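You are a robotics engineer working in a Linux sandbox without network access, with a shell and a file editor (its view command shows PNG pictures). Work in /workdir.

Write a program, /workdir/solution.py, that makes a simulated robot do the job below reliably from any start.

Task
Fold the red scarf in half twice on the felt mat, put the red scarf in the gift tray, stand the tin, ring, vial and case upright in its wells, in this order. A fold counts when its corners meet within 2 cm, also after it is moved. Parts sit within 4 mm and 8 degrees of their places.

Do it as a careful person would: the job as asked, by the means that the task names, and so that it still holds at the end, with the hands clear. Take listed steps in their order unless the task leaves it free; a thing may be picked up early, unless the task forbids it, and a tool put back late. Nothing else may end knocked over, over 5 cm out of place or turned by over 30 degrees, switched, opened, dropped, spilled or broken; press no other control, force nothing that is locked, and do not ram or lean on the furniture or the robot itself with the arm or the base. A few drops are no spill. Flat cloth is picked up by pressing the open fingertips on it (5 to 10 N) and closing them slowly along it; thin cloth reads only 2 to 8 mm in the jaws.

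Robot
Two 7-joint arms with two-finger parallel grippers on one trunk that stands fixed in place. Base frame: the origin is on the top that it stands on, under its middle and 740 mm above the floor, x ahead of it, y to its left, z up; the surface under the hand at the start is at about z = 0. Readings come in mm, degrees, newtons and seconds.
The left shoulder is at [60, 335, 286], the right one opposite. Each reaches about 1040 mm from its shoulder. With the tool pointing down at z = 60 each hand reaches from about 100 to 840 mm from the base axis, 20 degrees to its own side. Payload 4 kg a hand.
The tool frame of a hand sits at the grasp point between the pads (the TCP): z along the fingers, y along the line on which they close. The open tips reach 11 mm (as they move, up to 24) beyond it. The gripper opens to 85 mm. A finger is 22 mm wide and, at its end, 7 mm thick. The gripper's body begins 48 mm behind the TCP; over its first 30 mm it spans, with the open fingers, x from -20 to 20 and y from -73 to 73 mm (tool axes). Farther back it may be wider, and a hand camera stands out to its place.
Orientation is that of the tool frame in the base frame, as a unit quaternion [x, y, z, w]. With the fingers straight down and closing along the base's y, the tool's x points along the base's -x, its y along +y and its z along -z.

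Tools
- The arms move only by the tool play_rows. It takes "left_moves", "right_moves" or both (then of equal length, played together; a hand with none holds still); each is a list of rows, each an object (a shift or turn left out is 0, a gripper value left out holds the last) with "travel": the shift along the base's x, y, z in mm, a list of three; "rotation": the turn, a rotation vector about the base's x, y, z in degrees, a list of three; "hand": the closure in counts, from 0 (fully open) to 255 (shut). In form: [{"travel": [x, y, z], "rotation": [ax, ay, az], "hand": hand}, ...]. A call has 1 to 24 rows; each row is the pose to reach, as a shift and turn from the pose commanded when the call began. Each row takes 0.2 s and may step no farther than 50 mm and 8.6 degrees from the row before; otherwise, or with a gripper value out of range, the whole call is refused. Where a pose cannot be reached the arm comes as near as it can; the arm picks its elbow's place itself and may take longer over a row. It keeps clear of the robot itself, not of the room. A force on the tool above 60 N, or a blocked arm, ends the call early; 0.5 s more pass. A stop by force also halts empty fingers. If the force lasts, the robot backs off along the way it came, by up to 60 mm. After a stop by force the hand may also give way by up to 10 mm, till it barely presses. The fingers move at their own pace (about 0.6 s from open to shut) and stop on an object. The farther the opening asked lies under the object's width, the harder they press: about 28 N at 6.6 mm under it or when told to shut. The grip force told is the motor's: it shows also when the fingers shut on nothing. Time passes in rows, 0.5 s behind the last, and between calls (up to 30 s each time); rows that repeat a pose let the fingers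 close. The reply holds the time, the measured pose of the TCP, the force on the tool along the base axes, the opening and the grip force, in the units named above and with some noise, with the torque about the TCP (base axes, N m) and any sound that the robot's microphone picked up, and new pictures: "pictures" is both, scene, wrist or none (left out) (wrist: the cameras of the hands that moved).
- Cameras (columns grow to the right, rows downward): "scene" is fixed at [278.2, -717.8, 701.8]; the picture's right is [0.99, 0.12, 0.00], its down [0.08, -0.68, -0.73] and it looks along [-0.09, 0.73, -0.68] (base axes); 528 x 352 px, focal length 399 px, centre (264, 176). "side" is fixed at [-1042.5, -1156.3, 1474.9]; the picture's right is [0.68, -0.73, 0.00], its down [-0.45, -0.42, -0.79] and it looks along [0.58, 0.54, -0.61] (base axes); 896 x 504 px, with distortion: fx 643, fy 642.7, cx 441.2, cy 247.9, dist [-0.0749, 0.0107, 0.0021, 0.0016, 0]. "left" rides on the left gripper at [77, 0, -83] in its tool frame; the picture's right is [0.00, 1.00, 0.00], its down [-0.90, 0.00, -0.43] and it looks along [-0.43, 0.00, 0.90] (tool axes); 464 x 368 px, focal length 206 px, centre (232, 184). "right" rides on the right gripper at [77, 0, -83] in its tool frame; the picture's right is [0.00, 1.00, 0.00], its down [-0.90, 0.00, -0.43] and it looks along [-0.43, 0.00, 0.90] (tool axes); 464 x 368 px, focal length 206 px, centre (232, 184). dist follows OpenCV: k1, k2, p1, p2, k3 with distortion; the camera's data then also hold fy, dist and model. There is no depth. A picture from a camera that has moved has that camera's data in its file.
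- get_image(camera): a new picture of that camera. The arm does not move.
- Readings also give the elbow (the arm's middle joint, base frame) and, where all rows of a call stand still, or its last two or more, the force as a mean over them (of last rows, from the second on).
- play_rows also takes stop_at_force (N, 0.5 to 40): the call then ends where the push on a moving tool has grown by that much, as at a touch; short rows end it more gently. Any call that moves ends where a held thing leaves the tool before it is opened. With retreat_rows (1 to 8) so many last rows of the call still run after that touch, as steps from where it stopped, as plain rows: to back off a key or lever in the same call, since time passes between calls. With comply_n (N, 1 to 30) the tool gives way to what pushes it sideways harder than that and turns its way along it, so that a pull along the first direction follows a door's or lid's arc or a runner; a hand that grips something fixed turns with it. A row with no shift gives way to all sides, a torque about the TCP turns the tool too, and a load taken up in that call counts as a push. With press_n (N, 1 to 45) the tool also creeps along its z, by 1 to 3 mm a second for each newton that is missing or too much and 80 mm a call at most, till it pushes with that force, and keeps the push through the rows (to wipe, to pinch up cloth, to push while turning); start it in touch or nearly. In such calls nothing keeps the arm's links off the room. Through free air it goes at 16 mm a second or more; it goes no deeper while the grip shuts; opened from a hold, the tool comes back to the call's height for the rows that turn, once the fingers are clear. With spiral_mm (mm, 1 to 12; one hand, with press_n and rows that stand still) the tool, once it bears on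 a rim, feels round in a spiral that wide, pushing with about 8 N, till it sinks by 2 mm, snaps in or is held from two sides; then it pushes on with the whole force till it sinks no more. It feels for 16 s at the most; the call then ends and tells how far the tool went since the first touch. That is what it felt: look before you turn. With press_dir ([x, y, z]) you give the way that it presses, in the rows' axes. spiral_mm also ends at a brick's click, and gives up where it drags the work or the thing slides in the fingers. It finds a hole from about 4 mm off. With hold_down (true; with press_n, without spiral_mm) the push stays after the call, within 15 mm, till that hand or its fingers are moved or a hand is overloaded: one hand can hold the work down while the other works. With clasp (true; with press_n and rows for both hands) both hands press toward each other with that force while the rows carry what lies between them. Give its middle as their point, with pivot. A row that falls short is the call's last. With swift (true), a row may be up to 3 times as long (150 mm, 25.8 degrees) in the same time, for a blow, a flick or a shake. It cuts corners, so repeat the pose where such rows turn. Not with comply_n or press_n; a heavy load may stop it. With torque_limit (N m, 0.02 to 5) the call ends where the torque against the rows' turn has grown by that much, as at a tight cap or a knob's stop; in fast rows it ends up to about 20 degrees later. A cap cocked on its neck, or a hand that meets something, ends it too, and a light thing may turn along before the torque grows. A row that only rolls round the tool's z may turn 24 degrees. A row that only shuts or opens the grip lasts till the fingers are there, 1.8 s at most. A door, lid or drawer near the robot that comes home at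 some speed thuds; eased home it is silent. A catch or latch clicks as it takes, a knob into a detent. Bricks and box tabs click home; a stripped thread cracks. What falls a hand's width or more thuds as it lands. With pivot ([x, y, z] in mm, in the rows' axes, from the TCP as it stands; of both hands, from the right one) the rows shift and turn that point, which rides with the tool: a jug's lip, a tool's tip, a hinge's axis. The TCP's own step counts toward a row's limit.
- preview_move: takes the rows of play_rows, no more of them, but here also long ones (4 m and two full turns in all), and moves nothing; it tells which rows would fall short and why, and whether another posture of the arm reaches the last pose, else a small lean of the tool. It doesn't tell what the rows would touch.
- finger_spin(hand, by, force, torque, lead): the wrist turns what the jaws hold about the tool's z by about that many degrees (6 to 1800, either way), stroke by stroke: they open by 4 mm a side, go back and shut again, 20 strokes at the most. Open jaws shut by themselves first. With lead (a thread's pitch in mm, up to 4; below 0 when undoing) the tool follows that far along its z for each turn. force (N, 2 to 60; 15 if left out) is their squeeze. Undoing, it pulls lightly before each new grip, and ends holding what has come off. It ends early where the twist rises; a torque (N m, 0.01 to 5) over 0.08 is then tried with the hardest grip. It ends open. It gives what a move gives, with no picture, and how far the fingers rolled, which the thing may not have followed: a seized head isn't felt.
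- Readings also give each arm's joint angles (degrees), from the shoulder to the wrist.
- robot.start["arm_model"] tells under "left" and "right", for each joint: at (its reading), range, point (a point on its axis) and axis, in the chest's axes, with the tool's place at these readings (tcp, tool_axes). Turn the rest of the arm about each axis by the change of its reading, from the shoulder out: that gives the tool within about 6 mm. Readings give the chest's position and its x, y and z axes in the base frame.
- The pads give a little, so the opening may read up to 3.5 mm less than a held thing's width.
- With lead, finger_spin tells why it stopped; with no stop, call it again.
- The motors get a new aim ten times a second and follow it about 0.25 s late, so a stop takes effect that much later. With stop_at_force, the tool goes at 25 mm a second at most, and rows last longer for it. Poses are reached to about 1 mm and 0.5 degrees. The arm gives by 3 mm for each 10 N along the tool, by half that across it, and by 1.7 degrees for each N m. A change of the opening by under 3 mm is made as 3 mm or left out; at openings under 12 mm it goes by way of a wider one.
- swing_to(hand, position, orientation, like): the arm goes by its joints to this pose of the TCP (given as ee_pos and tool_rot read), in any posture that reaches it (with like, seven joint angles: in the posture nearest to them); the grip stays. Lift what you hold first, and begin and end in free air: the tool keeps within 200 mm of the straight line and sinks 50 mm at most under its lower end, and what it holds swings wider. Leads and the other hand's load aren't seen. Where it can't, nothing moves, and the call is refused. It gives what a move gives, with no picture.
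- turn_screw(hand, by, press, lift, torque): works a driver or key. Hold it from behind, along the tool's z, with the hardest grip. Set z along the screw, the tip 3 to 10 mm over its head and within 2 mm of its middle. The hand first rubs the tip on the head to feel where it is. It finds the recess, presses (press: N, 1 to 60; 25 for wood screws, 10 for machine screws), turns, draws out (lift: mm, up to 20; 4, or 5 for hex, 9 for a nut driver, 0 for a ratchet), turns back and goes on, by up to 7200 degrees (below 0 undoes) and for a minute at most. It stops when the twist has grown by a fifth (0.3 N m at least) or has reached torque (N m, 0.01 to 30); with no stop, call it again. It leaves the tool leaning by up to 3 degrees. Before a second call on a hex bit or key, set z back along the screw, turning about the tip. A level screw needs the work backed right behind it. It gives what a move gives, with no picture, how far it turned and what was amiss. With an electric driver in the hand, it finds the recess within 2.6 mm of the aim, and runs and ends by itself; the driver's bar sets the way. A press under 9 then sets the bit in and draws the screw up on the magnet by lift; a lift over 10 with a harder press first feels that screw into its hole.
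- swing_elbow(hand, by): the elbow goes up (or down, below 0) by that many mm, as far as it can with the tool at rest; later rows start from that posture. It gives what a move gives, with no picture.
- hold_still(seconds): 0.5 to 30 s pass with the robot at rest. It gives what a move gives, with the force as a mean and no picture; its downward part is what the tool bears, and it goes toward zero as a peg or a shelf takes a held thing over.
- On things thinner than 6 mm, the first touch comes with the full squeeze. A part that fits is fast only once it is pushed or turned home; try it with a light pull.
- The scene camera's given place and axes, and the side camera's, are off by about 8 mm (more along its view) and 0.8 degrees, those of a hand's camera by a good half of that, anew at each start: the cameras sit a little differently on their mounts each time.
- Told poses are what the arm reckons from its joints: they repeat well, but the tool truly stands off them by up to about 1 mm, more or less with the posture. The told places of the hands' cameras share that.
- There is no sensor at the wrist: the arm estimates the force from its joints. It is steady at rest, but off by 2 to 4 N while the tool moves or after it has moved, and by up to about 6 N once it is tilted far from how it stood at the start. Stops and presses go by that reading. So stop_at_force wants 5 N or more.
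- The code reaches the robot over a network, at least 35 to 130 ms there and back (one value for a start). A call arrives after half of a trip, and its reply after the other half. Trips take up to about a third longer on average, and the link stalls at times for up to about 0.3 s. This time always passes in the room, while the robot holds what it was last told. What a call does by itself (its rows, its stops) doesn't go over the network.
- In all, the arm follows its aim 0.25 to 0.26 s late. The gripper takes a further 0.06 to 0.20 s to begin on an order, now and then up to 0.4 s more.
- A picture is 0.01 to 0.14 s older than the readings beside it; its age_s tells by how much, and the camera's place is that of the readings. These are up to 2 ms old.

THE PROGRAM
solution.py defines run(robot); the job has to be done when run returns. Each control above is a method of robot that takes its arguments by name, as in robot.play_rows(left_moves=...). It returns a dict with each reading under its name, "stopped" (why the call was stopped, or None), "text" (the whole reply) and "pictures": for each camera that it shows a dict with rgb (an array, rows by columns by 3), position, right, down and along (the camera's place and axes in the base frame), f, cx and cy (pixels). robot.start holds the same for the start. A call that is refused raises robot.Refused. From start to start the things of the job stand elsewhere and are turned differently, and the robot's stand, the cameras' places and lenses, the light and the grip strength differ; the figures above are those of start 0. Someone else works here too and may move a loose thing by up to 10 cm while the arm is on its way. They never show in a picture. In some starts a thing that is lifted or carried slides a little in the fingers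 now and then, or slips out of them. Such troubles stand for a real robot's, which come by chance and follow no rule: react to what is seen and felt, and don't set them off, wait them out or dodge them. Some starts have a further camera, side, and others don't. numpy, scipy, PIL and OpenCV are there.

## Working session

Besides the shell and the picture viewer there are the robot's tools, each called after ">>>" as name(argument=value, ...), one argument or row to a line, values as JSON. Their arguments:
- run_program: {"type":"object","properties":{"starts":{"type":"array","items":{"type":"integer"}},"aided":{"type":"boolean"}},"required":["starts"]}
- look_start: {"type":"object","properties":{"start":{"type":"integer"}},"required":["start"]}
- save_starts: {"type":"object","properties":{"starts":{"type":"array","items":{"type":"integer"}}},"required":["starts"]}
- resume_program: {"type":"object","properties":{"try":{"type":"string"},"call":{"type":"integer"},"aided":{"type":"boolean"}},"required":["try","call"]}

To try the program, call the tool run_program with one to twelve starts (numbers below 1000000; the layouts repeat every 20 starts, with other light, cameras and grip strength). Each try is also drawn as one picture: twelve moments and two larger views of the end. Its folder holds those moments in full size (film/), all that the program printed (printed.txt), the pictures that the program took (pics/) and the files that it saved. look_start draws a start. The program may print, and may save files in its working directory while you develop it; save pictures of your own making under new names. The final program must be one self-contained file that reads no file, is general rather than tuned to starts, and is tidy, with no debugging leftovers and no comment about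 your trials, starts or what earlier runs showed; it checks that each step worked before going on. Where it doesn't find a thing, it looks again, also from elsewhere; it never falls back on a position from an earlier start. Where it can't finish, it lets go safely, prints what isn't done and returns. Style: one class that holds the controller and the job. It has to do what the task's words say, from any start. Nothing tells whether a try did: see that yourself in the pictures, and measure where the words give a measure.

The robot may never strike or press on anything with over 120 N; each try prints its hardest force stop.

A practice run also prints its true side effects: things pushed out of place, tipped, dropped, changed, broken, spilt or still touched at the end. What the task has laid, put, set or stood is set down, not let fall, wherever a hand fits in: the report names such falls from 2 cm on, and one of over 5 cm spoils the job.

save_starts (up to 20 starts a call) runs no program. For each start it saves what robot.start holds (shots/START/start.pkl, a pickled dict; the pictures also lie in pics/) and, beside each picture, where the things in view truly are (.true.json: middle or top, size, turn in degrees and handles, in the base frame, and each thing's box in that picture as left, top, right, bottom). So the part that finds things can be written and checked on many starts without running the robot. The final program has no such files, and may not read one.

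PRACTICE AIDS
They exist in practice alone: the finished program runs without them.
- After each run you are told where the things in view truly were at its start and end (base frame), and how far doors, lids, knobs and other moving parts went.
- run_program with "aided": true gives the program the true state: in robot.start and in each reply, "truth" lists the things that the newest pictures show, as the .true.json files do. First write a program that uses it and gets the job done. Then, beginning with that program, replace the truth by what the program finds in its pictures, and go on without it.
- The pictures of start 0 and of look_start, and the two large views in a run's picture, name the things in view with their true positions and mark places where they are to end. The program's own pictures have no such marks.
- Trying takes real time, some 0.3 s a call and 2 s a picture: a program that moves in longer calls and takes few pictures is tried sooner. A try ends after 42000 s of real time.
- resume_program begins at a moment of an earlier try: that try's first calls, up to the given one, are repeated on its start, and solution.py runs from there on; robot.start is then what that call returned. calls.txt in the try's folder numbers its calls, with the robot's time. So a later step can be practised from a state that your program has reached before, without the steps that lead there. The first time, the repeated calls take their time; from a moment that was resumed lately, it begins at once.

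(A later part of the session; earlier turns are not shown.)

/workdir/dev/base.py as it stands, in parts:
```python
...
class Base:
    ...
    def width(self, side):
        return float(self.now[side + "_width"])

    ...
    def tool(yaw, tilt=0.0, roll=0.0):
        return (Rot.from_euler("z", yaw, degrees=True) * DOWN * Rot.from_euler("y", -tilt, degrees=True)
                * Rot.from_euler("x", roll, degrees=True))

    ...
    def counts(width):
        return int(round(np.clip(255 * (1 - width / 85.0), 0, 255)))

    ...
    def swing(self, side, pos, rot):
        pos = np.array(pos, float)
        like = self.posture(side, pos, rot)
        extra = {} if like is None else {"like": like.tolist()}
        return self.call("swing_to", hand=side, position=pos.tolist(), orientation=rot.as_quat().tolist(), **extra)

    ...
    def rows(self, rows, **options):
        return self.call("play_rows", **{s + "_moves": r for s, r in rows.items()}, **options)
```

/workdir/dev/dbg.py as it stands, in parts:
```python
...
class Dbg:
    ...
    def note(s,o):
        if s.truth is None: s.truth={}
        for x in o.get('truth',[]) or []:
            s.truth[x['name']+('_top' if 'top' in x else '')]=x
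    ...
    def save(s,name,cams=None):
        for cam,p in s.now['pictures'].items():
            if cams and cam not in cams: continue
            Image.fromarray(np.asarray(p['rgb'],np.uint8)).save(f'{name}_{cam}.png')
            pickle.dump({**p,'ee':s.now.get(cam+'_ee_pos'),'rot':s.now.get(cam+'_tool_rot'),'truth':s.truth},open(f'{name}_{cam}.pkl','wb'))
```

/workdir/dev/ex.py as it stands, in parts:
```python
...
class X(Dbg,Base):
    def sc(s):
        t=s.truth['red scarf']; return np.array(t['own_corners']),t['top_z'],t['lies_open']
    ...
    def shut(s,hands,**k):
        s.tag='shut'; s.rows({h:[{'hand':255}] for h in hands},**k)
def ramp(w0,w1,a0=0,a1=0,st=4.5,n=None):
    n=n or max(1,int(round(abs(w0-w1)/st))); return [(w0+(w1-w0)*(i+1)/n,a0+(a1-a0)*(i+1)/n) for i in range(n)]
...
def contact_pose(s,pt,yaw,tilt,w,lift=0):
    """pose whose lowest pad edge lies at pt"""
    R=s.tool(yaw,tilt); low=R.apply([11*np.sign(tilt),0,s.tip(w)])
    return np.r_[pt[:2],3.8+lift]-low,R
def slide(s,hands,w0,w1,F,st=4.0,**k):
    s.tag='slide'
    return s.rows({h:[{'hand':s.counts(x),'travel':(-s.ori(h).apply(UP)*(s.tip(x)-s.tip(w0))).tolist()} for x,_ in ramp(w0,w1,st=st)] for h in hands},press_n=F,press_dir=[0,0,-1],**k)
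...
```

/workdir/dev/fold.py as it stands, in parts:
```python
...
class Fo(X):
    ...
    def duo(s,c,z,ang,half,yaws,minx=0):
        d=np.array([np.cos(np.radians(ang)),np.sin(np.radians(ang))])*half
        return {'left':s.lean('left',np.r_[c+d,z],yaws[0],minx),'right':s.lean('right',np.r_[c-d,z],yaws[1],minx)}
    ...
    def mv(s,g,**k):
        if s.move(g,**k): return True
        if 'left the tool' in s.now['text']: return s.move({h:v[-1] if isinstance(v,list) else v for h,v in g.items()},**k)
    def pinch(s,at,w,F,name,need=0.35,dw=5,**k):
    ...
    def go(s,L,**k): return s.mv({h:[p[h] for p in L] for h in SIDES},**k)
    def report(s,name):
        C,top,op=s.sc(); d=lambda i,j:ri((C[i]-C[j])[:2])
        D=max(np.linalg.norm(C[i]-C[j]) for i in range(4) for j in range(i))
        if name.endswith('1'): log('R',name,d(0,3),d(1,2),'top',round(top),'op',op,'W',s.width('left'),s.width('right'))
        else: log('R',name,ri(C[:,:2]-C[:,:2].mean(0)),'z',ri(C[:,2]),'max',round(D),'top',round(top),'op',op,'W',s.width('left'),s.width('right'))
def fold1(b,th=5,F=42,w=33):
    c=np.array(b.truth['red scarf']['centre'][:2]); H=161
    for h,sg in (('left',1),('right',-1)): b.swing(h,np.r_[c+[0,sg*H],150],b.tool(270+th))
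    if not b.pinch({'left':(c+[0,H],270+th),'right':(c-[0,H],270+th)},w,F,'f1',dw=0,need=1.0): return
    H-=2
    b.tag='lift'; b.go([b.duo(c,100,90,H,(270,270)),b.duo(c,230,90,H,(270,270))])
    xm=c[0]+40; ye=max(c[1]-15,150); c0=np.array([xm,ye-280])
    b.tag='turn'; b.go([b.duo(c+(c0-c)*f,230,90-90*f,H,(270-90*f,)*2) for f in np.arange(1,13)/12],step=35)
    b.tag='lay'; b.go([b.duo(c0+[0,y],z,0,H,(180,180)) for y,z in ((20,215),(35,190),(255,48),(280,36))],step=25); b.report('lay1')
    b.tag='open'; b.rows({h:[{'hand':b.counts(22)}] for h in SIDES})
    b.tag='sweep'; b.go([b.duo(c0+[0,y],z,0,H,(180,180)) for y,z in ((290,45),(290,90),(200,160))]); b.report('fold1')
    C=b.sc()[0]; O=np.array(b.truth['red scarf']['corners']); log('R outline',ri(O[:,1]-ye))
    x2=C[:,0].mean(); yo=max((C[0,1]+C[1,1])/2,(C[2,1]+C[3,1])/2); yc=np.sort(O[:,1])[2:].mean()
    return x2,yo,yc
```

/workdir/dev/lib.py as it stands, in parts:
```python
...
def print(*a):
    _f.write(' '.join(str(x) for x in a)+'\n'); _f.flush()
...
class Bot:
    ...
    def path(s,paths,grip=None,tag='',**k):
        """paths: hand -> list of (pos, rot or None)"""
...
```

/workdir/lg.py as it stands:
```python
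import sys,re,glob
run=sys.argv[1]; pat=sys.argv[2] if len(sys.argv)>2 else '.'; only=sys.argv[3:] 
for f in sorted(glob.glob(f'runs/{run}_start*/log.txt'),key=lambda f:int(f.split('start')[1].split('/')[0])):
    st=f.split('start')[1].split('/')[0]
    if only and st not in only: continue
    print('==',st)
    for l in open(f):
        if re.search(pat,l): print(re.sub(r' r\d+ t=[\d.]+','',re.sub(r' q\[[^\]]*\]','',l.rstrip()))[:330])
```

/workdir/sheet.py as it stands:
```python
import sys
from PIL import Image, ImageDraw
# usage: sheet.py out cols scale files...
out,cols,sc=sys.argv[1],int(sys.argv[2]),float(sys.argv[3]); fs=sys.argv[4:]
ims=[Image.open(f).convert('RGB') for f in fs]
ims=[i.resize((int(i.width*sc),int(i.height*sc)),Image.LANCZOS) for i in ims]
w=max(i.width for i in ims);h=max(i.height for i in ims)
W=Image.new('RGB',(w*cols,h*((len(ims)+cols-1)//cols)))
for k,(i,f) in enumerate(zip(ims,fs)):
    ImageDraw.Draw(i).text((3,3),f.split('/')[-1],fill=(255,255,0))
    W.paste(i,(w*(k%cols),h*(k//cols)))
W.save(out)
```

View /tmp/s.png

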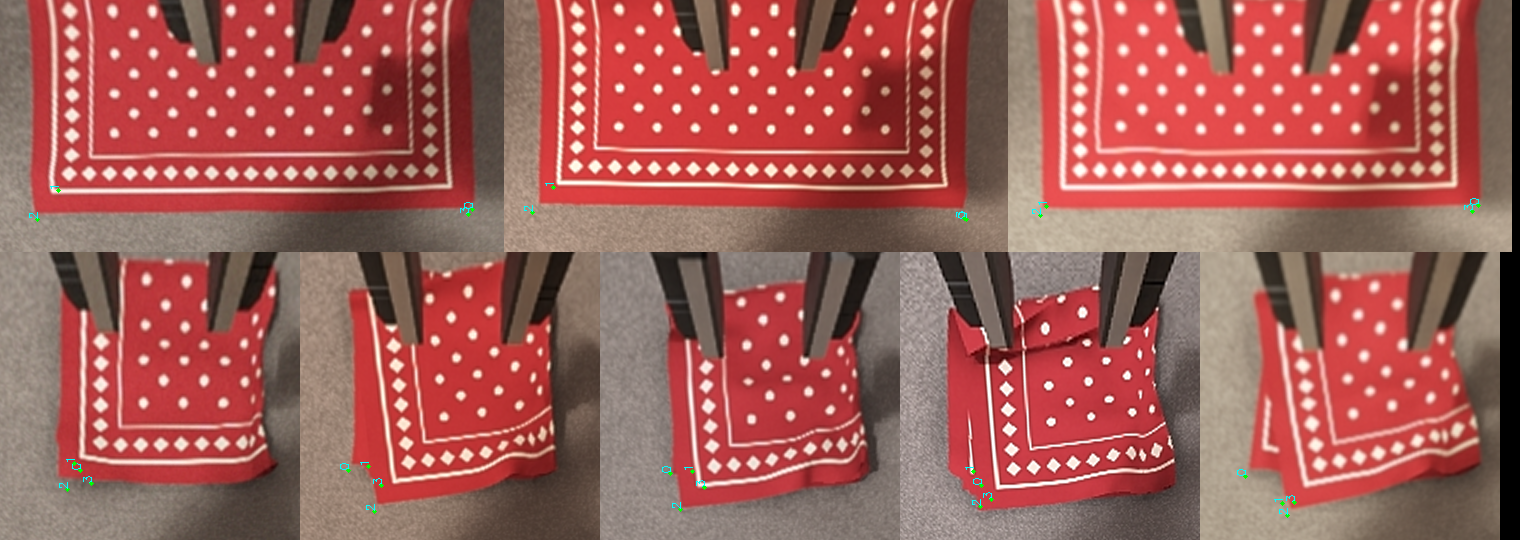

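```bash
cd /workdir && python3 lg.py 014 '^(PAR|P |R )' | grep -B7 -A0 'R fold2' | cut -c1-150 | head -60; grep -h 'red scarf' runs/007_start1/printed.txt | tail -2; tail -8 runs/007_start1/log.txt | sed 's/ q\[[^]]*\]//g' | cut -c1-250
```

```text
P f1 w 36 F 8 seq False {'left': [(0.0, 3), (0.0, 3), (2.0, 20)], 'right': [(0.0, 3), (0.0, 3), (2.0, 20)]}
R lift1 C0-C3 [-25,2] C1-C2 [-44,-1] C0-C1 [-21,358] C3-C2 [-40,355] max 363 top 228.0 op 0.15 W 2.0 2.0
R lay1 C0-C3 [-1,0] C1-C2 [1,9] C0-C1 [358,-13] C3-C2 [360,-4] max 360 top 28.0 op 0.35 W 2.0 2.0
R fold1 C0-C3 [-2,1] C1-C2 [1,10] C0-C1 [357,-14] C3-C2 [360,-5] max 360 top 23.0 op 0.36 W 22.0 22.0
P f2 w 70 F 8 seq False {'left': [(8.1, 23), (7.2, 25)], 'right': [(0.0, 23), (0.0, 22), (1.6, 25)]}
R lift2 C0-C3 [7,7] C1-C2 [-12,40] C0-C1 [333,-38] C3-C2 [314,-5] max 335 top 32.0 op 0.32 W 2.0 1.6
R lay2 C0-C3 [5,13] C1-C2 [4,203] C0-C1 [40,-138] C3-C2 [39,52] max 203 top 130.0 op 0.13 W 2.0 1.6
R fold2 C0-C3 [5,13] C1-C2 [59,198] C0-C1 [-3,-140] C3-C2 [51,45] max 207 top 36.0 op 0.2 W 30.0 29.6
--
P f1 w 28 F 25 seq False {'left': [(1.9, 19)], 'right': [(2.4, 19)]}
R lift1 C0-C3 [-16,3] C1-C2 [0,1] C0-C1 [10,360] C3-C2 [26,358] max 361 top 222.0 op 0.09 W 1.9 1.6
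R lay1 C0-C3 [6,12] C1-C2 [7,0] C0-C1 [359,14] C3-C2 [360,2] max 366 top 23.0 op 0.5 W 1.9 1.6
R fold1 C0-C3 [6,12] C1-C2 [7,0] C0-C1 [359,14] C3-C2 [360,2] max 366 top 20.0 op 0.51 W 22.1 21.6
P f2 w 70 F 8 seq False {'left': [(5.5, 32)], 'right': [(1.9, 32)]}
R lift2 C0-C3 [-8,14] C1-C2 [30,5] C0-C1 [22,7] C3-C2 [60,-2] max 61 top 201.0 op 0.07 W 2.4 1.9
R lay2 C0-C3 [-14,12] C1-C2 [33,4] C0-C1 [18,7] C3-C2 [65,-1] max 65 top 200.0 op 0.07 W 2.4 1.9
R fold2 C0-C3 [0,6] C1-C2 [19,4] C0-C1 [15,-1] C3-C2 [34,-3] max 34 top 43.0 op 0.17 W 30.4 30.0
--
P f1 w 36 F 25 seq False {'left': [(1.7, 29)], 'right': [(1.7, 29)]}
R lift1 C0-C3 [-24,1] C1-C2 [-17,2] C0-C1 [-9,358] C3-C2 [-2,359] max 361 top 226.0 op 0.1 W 1.7 1.7
R lay1 C0-C3 [36,-29] C1-C2 [2,11] C0-C1 [361,-1] C3-C2 [327,39] max 363 top 25.0 op 0.5 W 1.7 1.7
R fold1 C0-C3 [36,-29] C1-C2 [2,10] C0-C1 [360,-1] C3-C2 [326,38] max 362 top 25.0 op 0.5 W 21.6 21.6
P f2 w 45 F 8 seq False {'left': [(1.7, 25)], 'right': [(1.7, 25)]}
R lift2 C0-C3 [63,-13] C1-C2 [-49,59] C0-C1 [342,-4] C3-C2 [230,68] max 342 top 60.0 op 0.44 W 1.7 1.7
R lay2 C0-C3 [39,127] C1-C2 [-60,151] C0-C1 [145,10] C3-C2 [46,34] max 182 top 80.0 op 0.27 W 1.7 1.7
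R fold2 C0-C3 [41,127] C1-C2 [-61,153] C0-C1 [151,10] C3-C2 [49,36] max 186 top 75.0 op 0.29 W 29.5 29.5
--
P f1 w 28 F 8 seq True {'left': [(1.1, 18)], 'right': [(1.5, 21)]}
R lift1 C0-C3 [-4,2] C1-C2 [-23,0] C0-C1 [0,359] C3-C2 [-19,357] max 360 top 224.0 op 0.09 W 1.1 1.5
R lay1 C0-C3 [2,3] C1-C2 [2,4] C0-C1 [360,-2] C3-C2 [360,-1] max 362 top 25.0 op 0.51 W 1.1 1.5
R fold1 C0-C3 [2,2] C1-C2 [2,3] C0-C1 [360,-2] C3-C2 [360,-1] max 362 top 17.0 op 0.51 W 22.6 21.5
P f2 w 45 F 8 seq False {'left': [(1.5, 25)], 'right': [(1.5, 25)]}
R lift2 C0-C3 [49,122] C1-C2 [-31,124] C0-C1 [125,2] C3-C2 [45,4] max 163 top 212.0 op 0.15 W 1.5 1.5
R lay2 C0-C3 [113,145] C1-C2 [28,121] C0-C1 [114,28] C3-C2 [29,4] max 209 top 204.0 op 0.14 W 1.5 1.5
R fold2 C0-C3 [64,107] C1-C2 [-5,92] C0-C1 [132,29] C3-C2 [63,14] max 176 top 59.0 op 0.26 W 29.6 29.6
--
P f1 w 36 F 8 seq True {'left': [(1.5, 18)], 'right': [(1.5, 23)]}
R lift1 C0-C3 [-23,-1] C1-C2 [-25,-2] C0-C1 [4,360] C3-C2 [2,359] max 362 top 225.0 op 0.1 W 1.5 1.5
R lay1 C0-C3 [2,-8] C1-C2 [-1,9] C0-C1 [360,-9] C3-C2 [357,8] max 360 top 25.0 op 0.49 W 1.5 1.5
R fold1 C0-C3 [2,-7] C1-C2 [-1,8] C0-C1 [360,-9] C3-C2 [357,6] max 360 top 23.0 op 0.5 W 21.7 21.7
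P f2 w 70 F 8 seq False {'left': [(2.1, 32)], 'right': [(2.1, 32)]}
R lift2 C0-C3 [6,-11] C1-C2 [0,11] C0-C1 [27,-7] C3-C2 [21,15] max 29 top 239.0 op 0.07 W 2.1 2.1
R lay2 C0-C3 [4,-18] C1-C2 [2,11] C0-C1 [23,-9] C3-C2 [21,20] max 30 top 230.0 op 0.07 W 2.1 2.1
R fold2 C0-C3 [-3,-17] C1-C2 [6,6] C0-C1 [31,-10] C3-C2 [40,13] max 43 top 31.0 op 0.23 W 30.0 30.0
--
P f1 w 28 F 25 seq True {'left': [(1.6, 19)], 'right': [(2.8, 25)]}
R lift1 C0-C3 [0,-2] C1-C2 [-51,-3] C0-C1 [27,359] C3-C2 [-24,358] max 362 top 221.0 op 0.11 W 1.6 1.6
R lay1 C0-C3 [-7,-2] C1-C2 [-7,20] C0-C1 [360,-20] C3-C2 [360,2] max 367 top 21.0 op 0.5 W 1.6 1.6
R fold1 C0-C3 [-7,-1] C1-C2 [-6,19] C0-C1 [359,-20] C3-C2 [360,0] max 366 top 21.0 op 0.5 W 21.6 21.6
P f2 w 70 F 8 seq False {'left': [(2.0, 34)], 'right': [(2.0, 34)]}
R lift2 C0-C3 [4,4] C1-C2 [-18,22] C0-C1 [169,-17] C3-C2 [147,1] max 170 top 129.0 op 0.26 W 2.0 2.0
R lay2 C0-C3 [3,5] C1-C2 [-19,21] C0-C1 [74,-19] C3-C2 [52,-3] max 76 top 158.0 op 0.14 W 2.0 2.0
R fold2 C0-C3 [5,3] C1-C2 [-19,21] C0-C1 [77,-17] C3-C2 [53,1] max 79 top 31.0 op 0.24 W 30.0 30.0
--
P f1 w 50 F 25 seq True {'left': [(0.0, 3), (0.8, 20)], 'right': [(1.6, 16)]}
R lift1 C0-C3 [-78,-2] C1-C2 [-31,-6] C0-C1 [-33,357] C3-C2 [14,353] max 364 top 221.0 op 0.15 W 0.8 1.6
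R lay1 C0-C3 [-83,59] C1-C2 [32,-13] C0-C1 [104,118] C3-C2 [219,46] max 224 top 52.0 op 0.26 W 0.0 1.6
R fold1 C0-C3 [-83,59] C1-C2 [29,-11] C0-C1 [103,124] C3-C2 [215,54] max 222 top 54.0 op 0.26 W 21.8 21.4
P f2 w 70 F 8 seq False {'left': [(0.0, 54), (0.0, 50), (0.0, 49), (0.0, 50), (1.6, 53)], 'right': [(0.0, 54), (0.0, 50), (0.8, 49)]}
R lift2 C0-C3 [-96,34] C1-C2 [16,-67] C0-C1 [61,68] C3-C2 [173,-33] max 181 top 109.0 op 0.21 W 1.6 0.8
[17 press ] r6 t=58.0 l[441,304,20] F[-4,3,8] w71.3 g2 r[441,147,19] F[-3,-3,5] w70.3 g1 S[[620,170,3],[261,174,3],[261,140,3],[622,144,3]] top12 op0.47
[18 close ] r40 t=62.1 l[441,303,28] F[-4,1,7] w6.7 g0 r[440,149,28] F[-3,1,7] w4.3 g2 S[[589,172,3],[292,179,3],[295,142,3],[580,140,3]] top33 op0.38
[19 shut ] r12 t=63.1 l[441,303,28] F[-3,0,6] w1.9 g17 r[440,149,28] F[-3,2,7] w1.9 g22 S[[587,173,3],[291,180,3],[297,141,3],[578,140,3]] top33 op0.38
[20 lift2 ] r16 t=64.4 l[440,303,99] F[-5,0,0] w1.9 g17 r[441,144,96] F[0,1,-2] w1.9 g22 S[[552,175,3],[326,177,3],[330,138,3],[544,140,3]] top101 op0.29
[21 lift2 ] r40 t=67.9 l[291,304,224] F[-4,0,0] w1.9 g18 r[290,148,225] F[0,-1,0] w1.9 g22 S[[282,169,55],[277,180,51],[274,141,60],[288,142,69]] top230 op0.06
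[22 lay2 ] r57 t=71.9 l[519,303,37] F[-5,-1,3] w1.9 g18 r[520,147,38] F[-2,1,1] w1.9 g22 S[[382,176,5],[371,181,3],[376,140,8],[394,140,8]] top43 op0.2
[23 open ] r13 t=73.3 l[519,303,38] F[-5,-1,3] w25.2 g0 r[520,147,38] F[-2,1,1] w25.2 g0 S[[382,175,4],[371,181,3],[375,141,5],[394,139,6]] top40 op0.21
[24 sweep ] r14 t=76.4 l[430,323,200] F[-3,1,1] w25.2 g0 r[430,127,201] F[-1,0,0] w24.7 g0 S[[382,175,4],[373,183,3],[376,143,8],[394,140,8]] top29 op0.22
```

```bash
cd /workdir && python3 sheet.py /tmp/s.png 4 0.8 runs/019_start{60,80,100,220}/seed_left.png; ls runs/019_start100/film
```

```text
00_0s.png
01_11s.png
02_17s.png
03_30s.png
04_38s.png
05_46s.png
06_52s.png
07_57s.png
08_62s.png
09_76s.png
10_81s.png
11_84s.png
```

View /workdir/runs/019_start100/film.png

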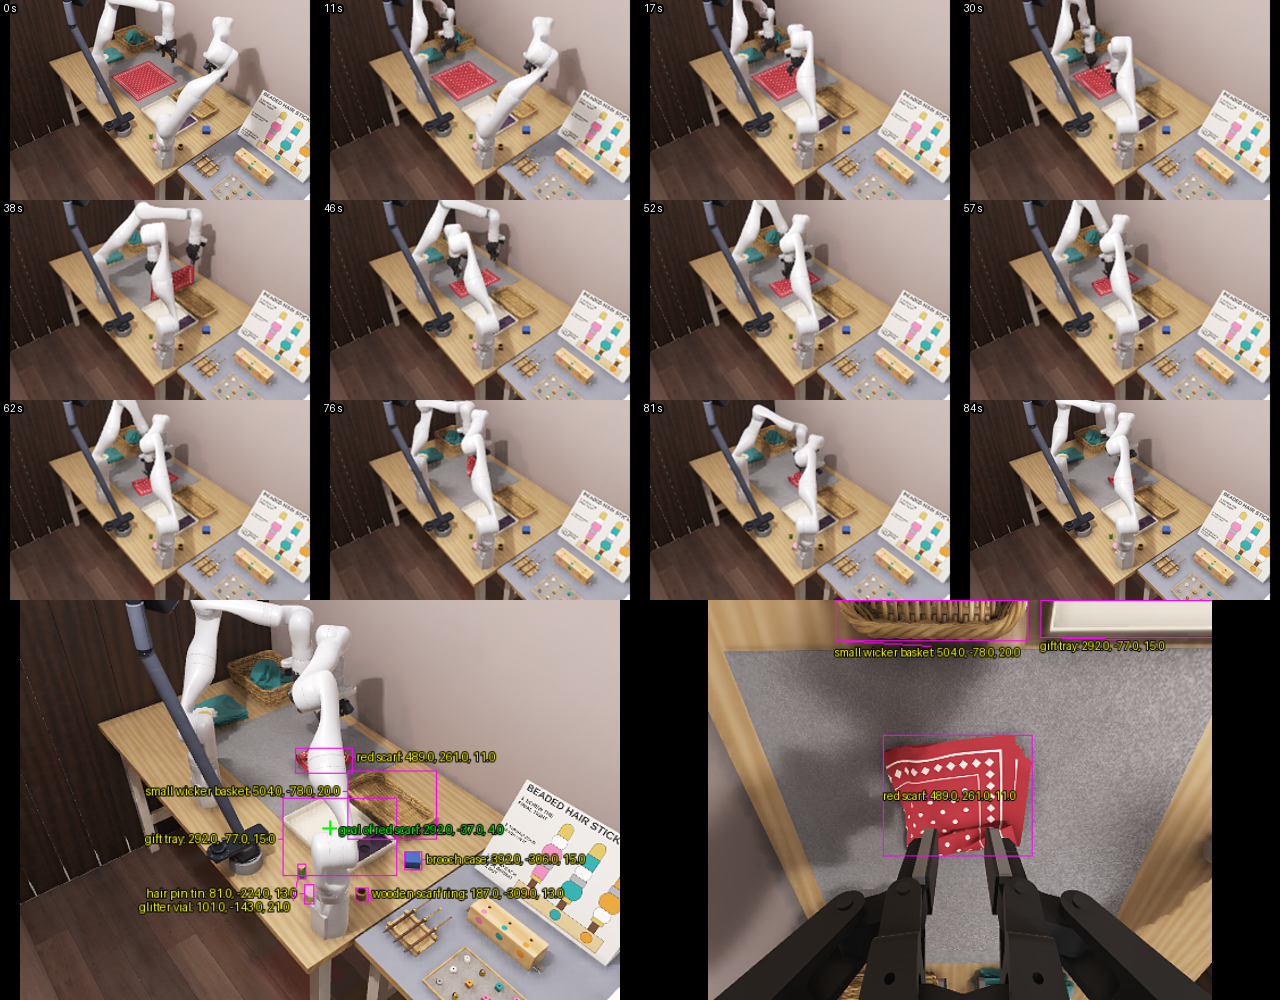

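```bash
cd /workdir && python3 - <<'EOF'
import re,numpy as np,json
for s in (0,60,80,100,180,220,160):
    print('==',s); C0=None
    L=open(f'runs/019_start{s}/log.txt').read().split('\n'); print(L[0])
    for l in L:
        m=re.match(r'\[(\d+) (\w+) .*S(\[\[.*?\]\]) top(\d+)',l)
        if not m: continue
        C=np.array(json.loads(m[3]))
        if m[2]=='swing2': C0=C; continue
        if C0 is not None and m[2] in('shut','seed'): print(' ',m[2],str((C-C0)[[0,3,1,2],:2].tolist()).replace(' ',''),'top',m[4])
EOF
```

```text
== 0
PAR 3 30 36 20
  shut [[-2,15],[-9,15],[11,9],[13,12]] top 31
  seed [[-5,20],[-10,19],[12,14],[13,15]] top 45
  shut [[-15,13],[-31,7],[25,9],[36,0]] top 45
== 60
PAR 3 30 55 9
  shut [[4,35],[3,39],[9,17],[10,19]] top 28
  seed [[3,38],[2,42],[9,19],[11,19]] top 43
  shut [[-9,24],[-28,15],[25,1],[49,-15]] top 43
== 80
PAR 3 60 55 9
  shut [[3,22],[-3,19],[9,19],[7,21]] top 33
  seed [[-2,42],[-8,37],[12,26],[11,28]] top 73
  shut [[-18,31],[-34,20],[34,12],[39,10]] top 73
== 100
PAR 3 90 55 9
  shut [[2,18],[-1,20],[5,14],[9,21]] top 45
  seed [[2,21],[0,30],[6,14],[13,22]] top 53
  shut [[-14,6],[-34,0],[24,-2],[49,-5]] top 53
== 180
PAR 6 30 55 9
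  shut [[-1,18],[-5,17],[9,10],[13,10]] top 33
  seed [[-4,28],[-6,27],[10,13],[14,13]] top 45
  shut [[-29,12],[-33,11],[31,-2],[51,-18]] top 45
== 220
PAR 6 90 55 9
  shut [[1,17],[-8,15],[7,17],[10,17]] top 38
  seed [[-1,23],[-7,19],[9,19],[14,13]] top 54
  shut [[-13,12],[-44,-9],[36,-5],[52,-21]] top 54
== 160
PAR 6 90 36 20
  shut [[-1,20],[-5,21],[3,21],[8,21]] top 32
  seed [[-1,23],[-5,28],[3,21],[12,24]] top 57
  shut [[-11,15],[-24,12],[16,13],[28,13]] top 56
```

```bash
cd /workdir
python3 - <<'EOF'
s=open('/workdir/dev/fold.py').read()
i=s.index('def fold1')
s=s[:i]+'''def fold1(b,th=3,F=42,w=33,off=0):
    c=np.array(b.truth['red scarf']['centre'][:2]); H=161; o=np.array([off,0])
    for h,sg in (('left',1),('right',-1)): b.swing(h,np.r_[c+[0,sg*H],150],b.tool(270+th))
    if not b.pinch({'left':(c+o+[0,H],270+th),'right':(c+o-[0,H],270+th)},w,F,'f1',dw=0,need=1.0): return
    H-=2
    b.tag='lift'; b.go([b.duo(c+o,100,90,H,(270,270)),b.duo(c,235,90,H,(270,270))])
    xm=c[0]+45; ye=max(c[1]+2,150); c0=np.array([xm,ye-280])
    b.tag='turn'; b.go([b.duo(c+(c0-c)*f,235,90-90*f,H,(270-90*f,)*2) for f in np.arange(1,13)/12],step=35)
    b.rows({h:[{}]*5 for h in SIDES})
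    b.tag='lay'; b.go([b.duo(c0+[0,y],z,0,H,(180,180)) for y,z in ((30,222),(55,190),(255,50),(280,36))],step=25); b.report('lay1')
    b.tag='open'; b.rows({h:[{'hand':b.counts(22)}] for h in SIDES})
    b.tag='sweep'; b.go([b.duo(c0+[0,y],z,0,H,(180,180)) for y,z in ((285,45),(285,90),(200,160))]); b.report('fold1')
    C=b.sc()[0]; O=np.array(b.truth['red scarf']['corners'])
    return C,np.sort(O[:,1])[2:].mean()
def close(b,hs,F):
    for i in range(4):
        x=max(b.width(h) for h in hs)
        if x<14: break
        b.slide(hs,x,10 if F>12 else 7,F)
        if F>12: F=8; b.rows({h:[{}]*3 for h in hs},press_n=F,press_dir=[0,0,-1])
    b.shut(hs)
'''
open('/workdir/dev/fold.py','w').write(s)
EOF
cat > solution.py <<'EOF'
import sys; sys.path.insert(0,'/workdir/dev')
from fold import *
V=[(0,0,14,70,4,0),(0,0,14,70,8,0),(0,0,14,50,4,0),(0,0,14,40,4,40),
   (0,10,-3,40,25,40),(5,10,1,36,25,40),(5,20,3,36,25,40),(5,5,-2,36,15,40),(5,10,1,45,10,0),(7.5,10,2,36,25,40),
   (0,0,35,50,0,110),(0,0,30,60,0,140)]
def run(robot):
    b=Fo(robot); b.note(robot.start); k=START//20%12
    off,t,e,w2,F2,lift=V[k]; log('PAR off,t,e,w,F,lift',V[k])
    r=fold1(b,off=off)
    if r is None: return
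    C,yc=r; x2=C[2:,0].mean(); yb=C[:2,1].mean(); yt=C[2:,1].mean()
    if abs(C[1,1]-C[2,1]-C[0,1]+C[3,1])>10: yb=yt+min(C[1,1]-C[2,1],C[0,1]-C[3,1])
    pr=np.array([x2,(min(yb,yt) if t else max(yb,yt))+e]); pl=np.array([x2,yc-8]); log('P p',yt-yb,'base',pl[1]-pr[1])
    m=(pl+pr)/2; Y=(270,90); w1=w2 if not lift else 40
    b.tag='swing2'; b.go([{'left':(np.r_[x2+100,pl[1]+30,200],b.tool(225)),'right':(np.r_[x2-100,pr[1]-30,200],b.tool(135))},b.duo(m,200,90,90,Y)],pictures='wrist'); b.save('f1')
    C0=b.sc()[0]; rep=lambda n: log('R',n,ri((b.sc()[0]-C0)[[0,3,1,2],:2]),'top',b.sc()[1],b.width('left'),b.width('right'))
    L=lambda z:b.contact_pose(pl,270,10,w1,z); R=lambda z:b.contact_pose(pr,90,t,w2,z)
    b.rows({'left':[{'hand':b.counts(w1)}],'right':[{'hand':b.counts(w2)}]})
    if F2:
        b.tag='down'; b.mv({'left':[L(30),L(4)],'right':[R(30),R(3)]})
        b.tag='press'; b.rows({h:[{}]*4 for h in SIDES},press_n=min(F2,12),press_dir=[0,0,-1])
    else:
        b.tag='down'; b.mv({'left':[L(30),L(4)]}); b.rows({'left':[{}]*4},press_n=10,press_dir=[0,0,-1])
    if not lift: close(b,SIDES,F2)
    else:
        close(b,['left'],12); rep('a2')
        D=pl[1]-pr[1]-15-(0 if F2 else -e); dy=D-np.sqrt(D*D-lift**2)
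        if F2:
            b.rows({'right':[{}]*3},press_n=F2,press_dir=[0,0,-1])
            b.tag='seed'; b.mv({'left':(b.pos('left')+[0,-dy,lift],b.tool(270,18))},step=15); rep('seed2')
            close(b,['right'],F2)
        else:
            b.tag='seed'; b.mv({'left':(b.pos('left')+[0,0,lift],b.tool(270,25))},step=15); rep('seed2')
            ang=lift/D; pr[1]+=D-np.sqrt(D*D-lift**2)*1.0
            b.tag='down'; b.mv({'right':R(80)},pictures='wrist'); b.save('seed'); b.mv({'right':R(2.5)})
            b.rows({'right':[{'hand':b.counts(v),'travel':[0,0,b.tip(v)-b.tip(w2)]} for v,_ in ramp(w2,7,st=5)]}); b.shut(['right'])
    rep('b2')
    tip={h:b.pos(h)+b.ori(h).apply([0,0,24]) for h in SIDES}; d=np.linalg.norm(tip['left']-tip['right'])/2; m=(tip['left']+tip['right'])[:2]/2; log('P half',d)
    def P(c,z): return {h:(np.r_[c+[0,sg*d],z]-r.apply([0,0,24]),r) for h,sg,r in (('left',1,b.tool(270,10)),('right',-1,b.tool(90,max(t,5))))}
    b.tag='lift'; b.go([P(m,100),P(m,210)]); b.report('lift2')
    m0=m+[-170,0]; b.go([P(m0,210)]); b.rows({h:[{}]*5 for h in SIDES})
    b.tag='lay2'; b.go([P(m0+[x,0],z) for x,z in ((25,195),(45,166),(255,28),(280,16))],step=25); b.report('lay2')
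    b.tag='open'; b.rows({h:[{'hand':b.counts(26)}] for h in SIDES}); e=m0+[280,0]
    b.tag='up'; b.go([P(e+[5,0],70),b.duo(e+[-70,0],200,90,90,Y)],pictures='wrist'); b.save('f2'); b.report('fold2')
EOF
```

```text
(no output)
```

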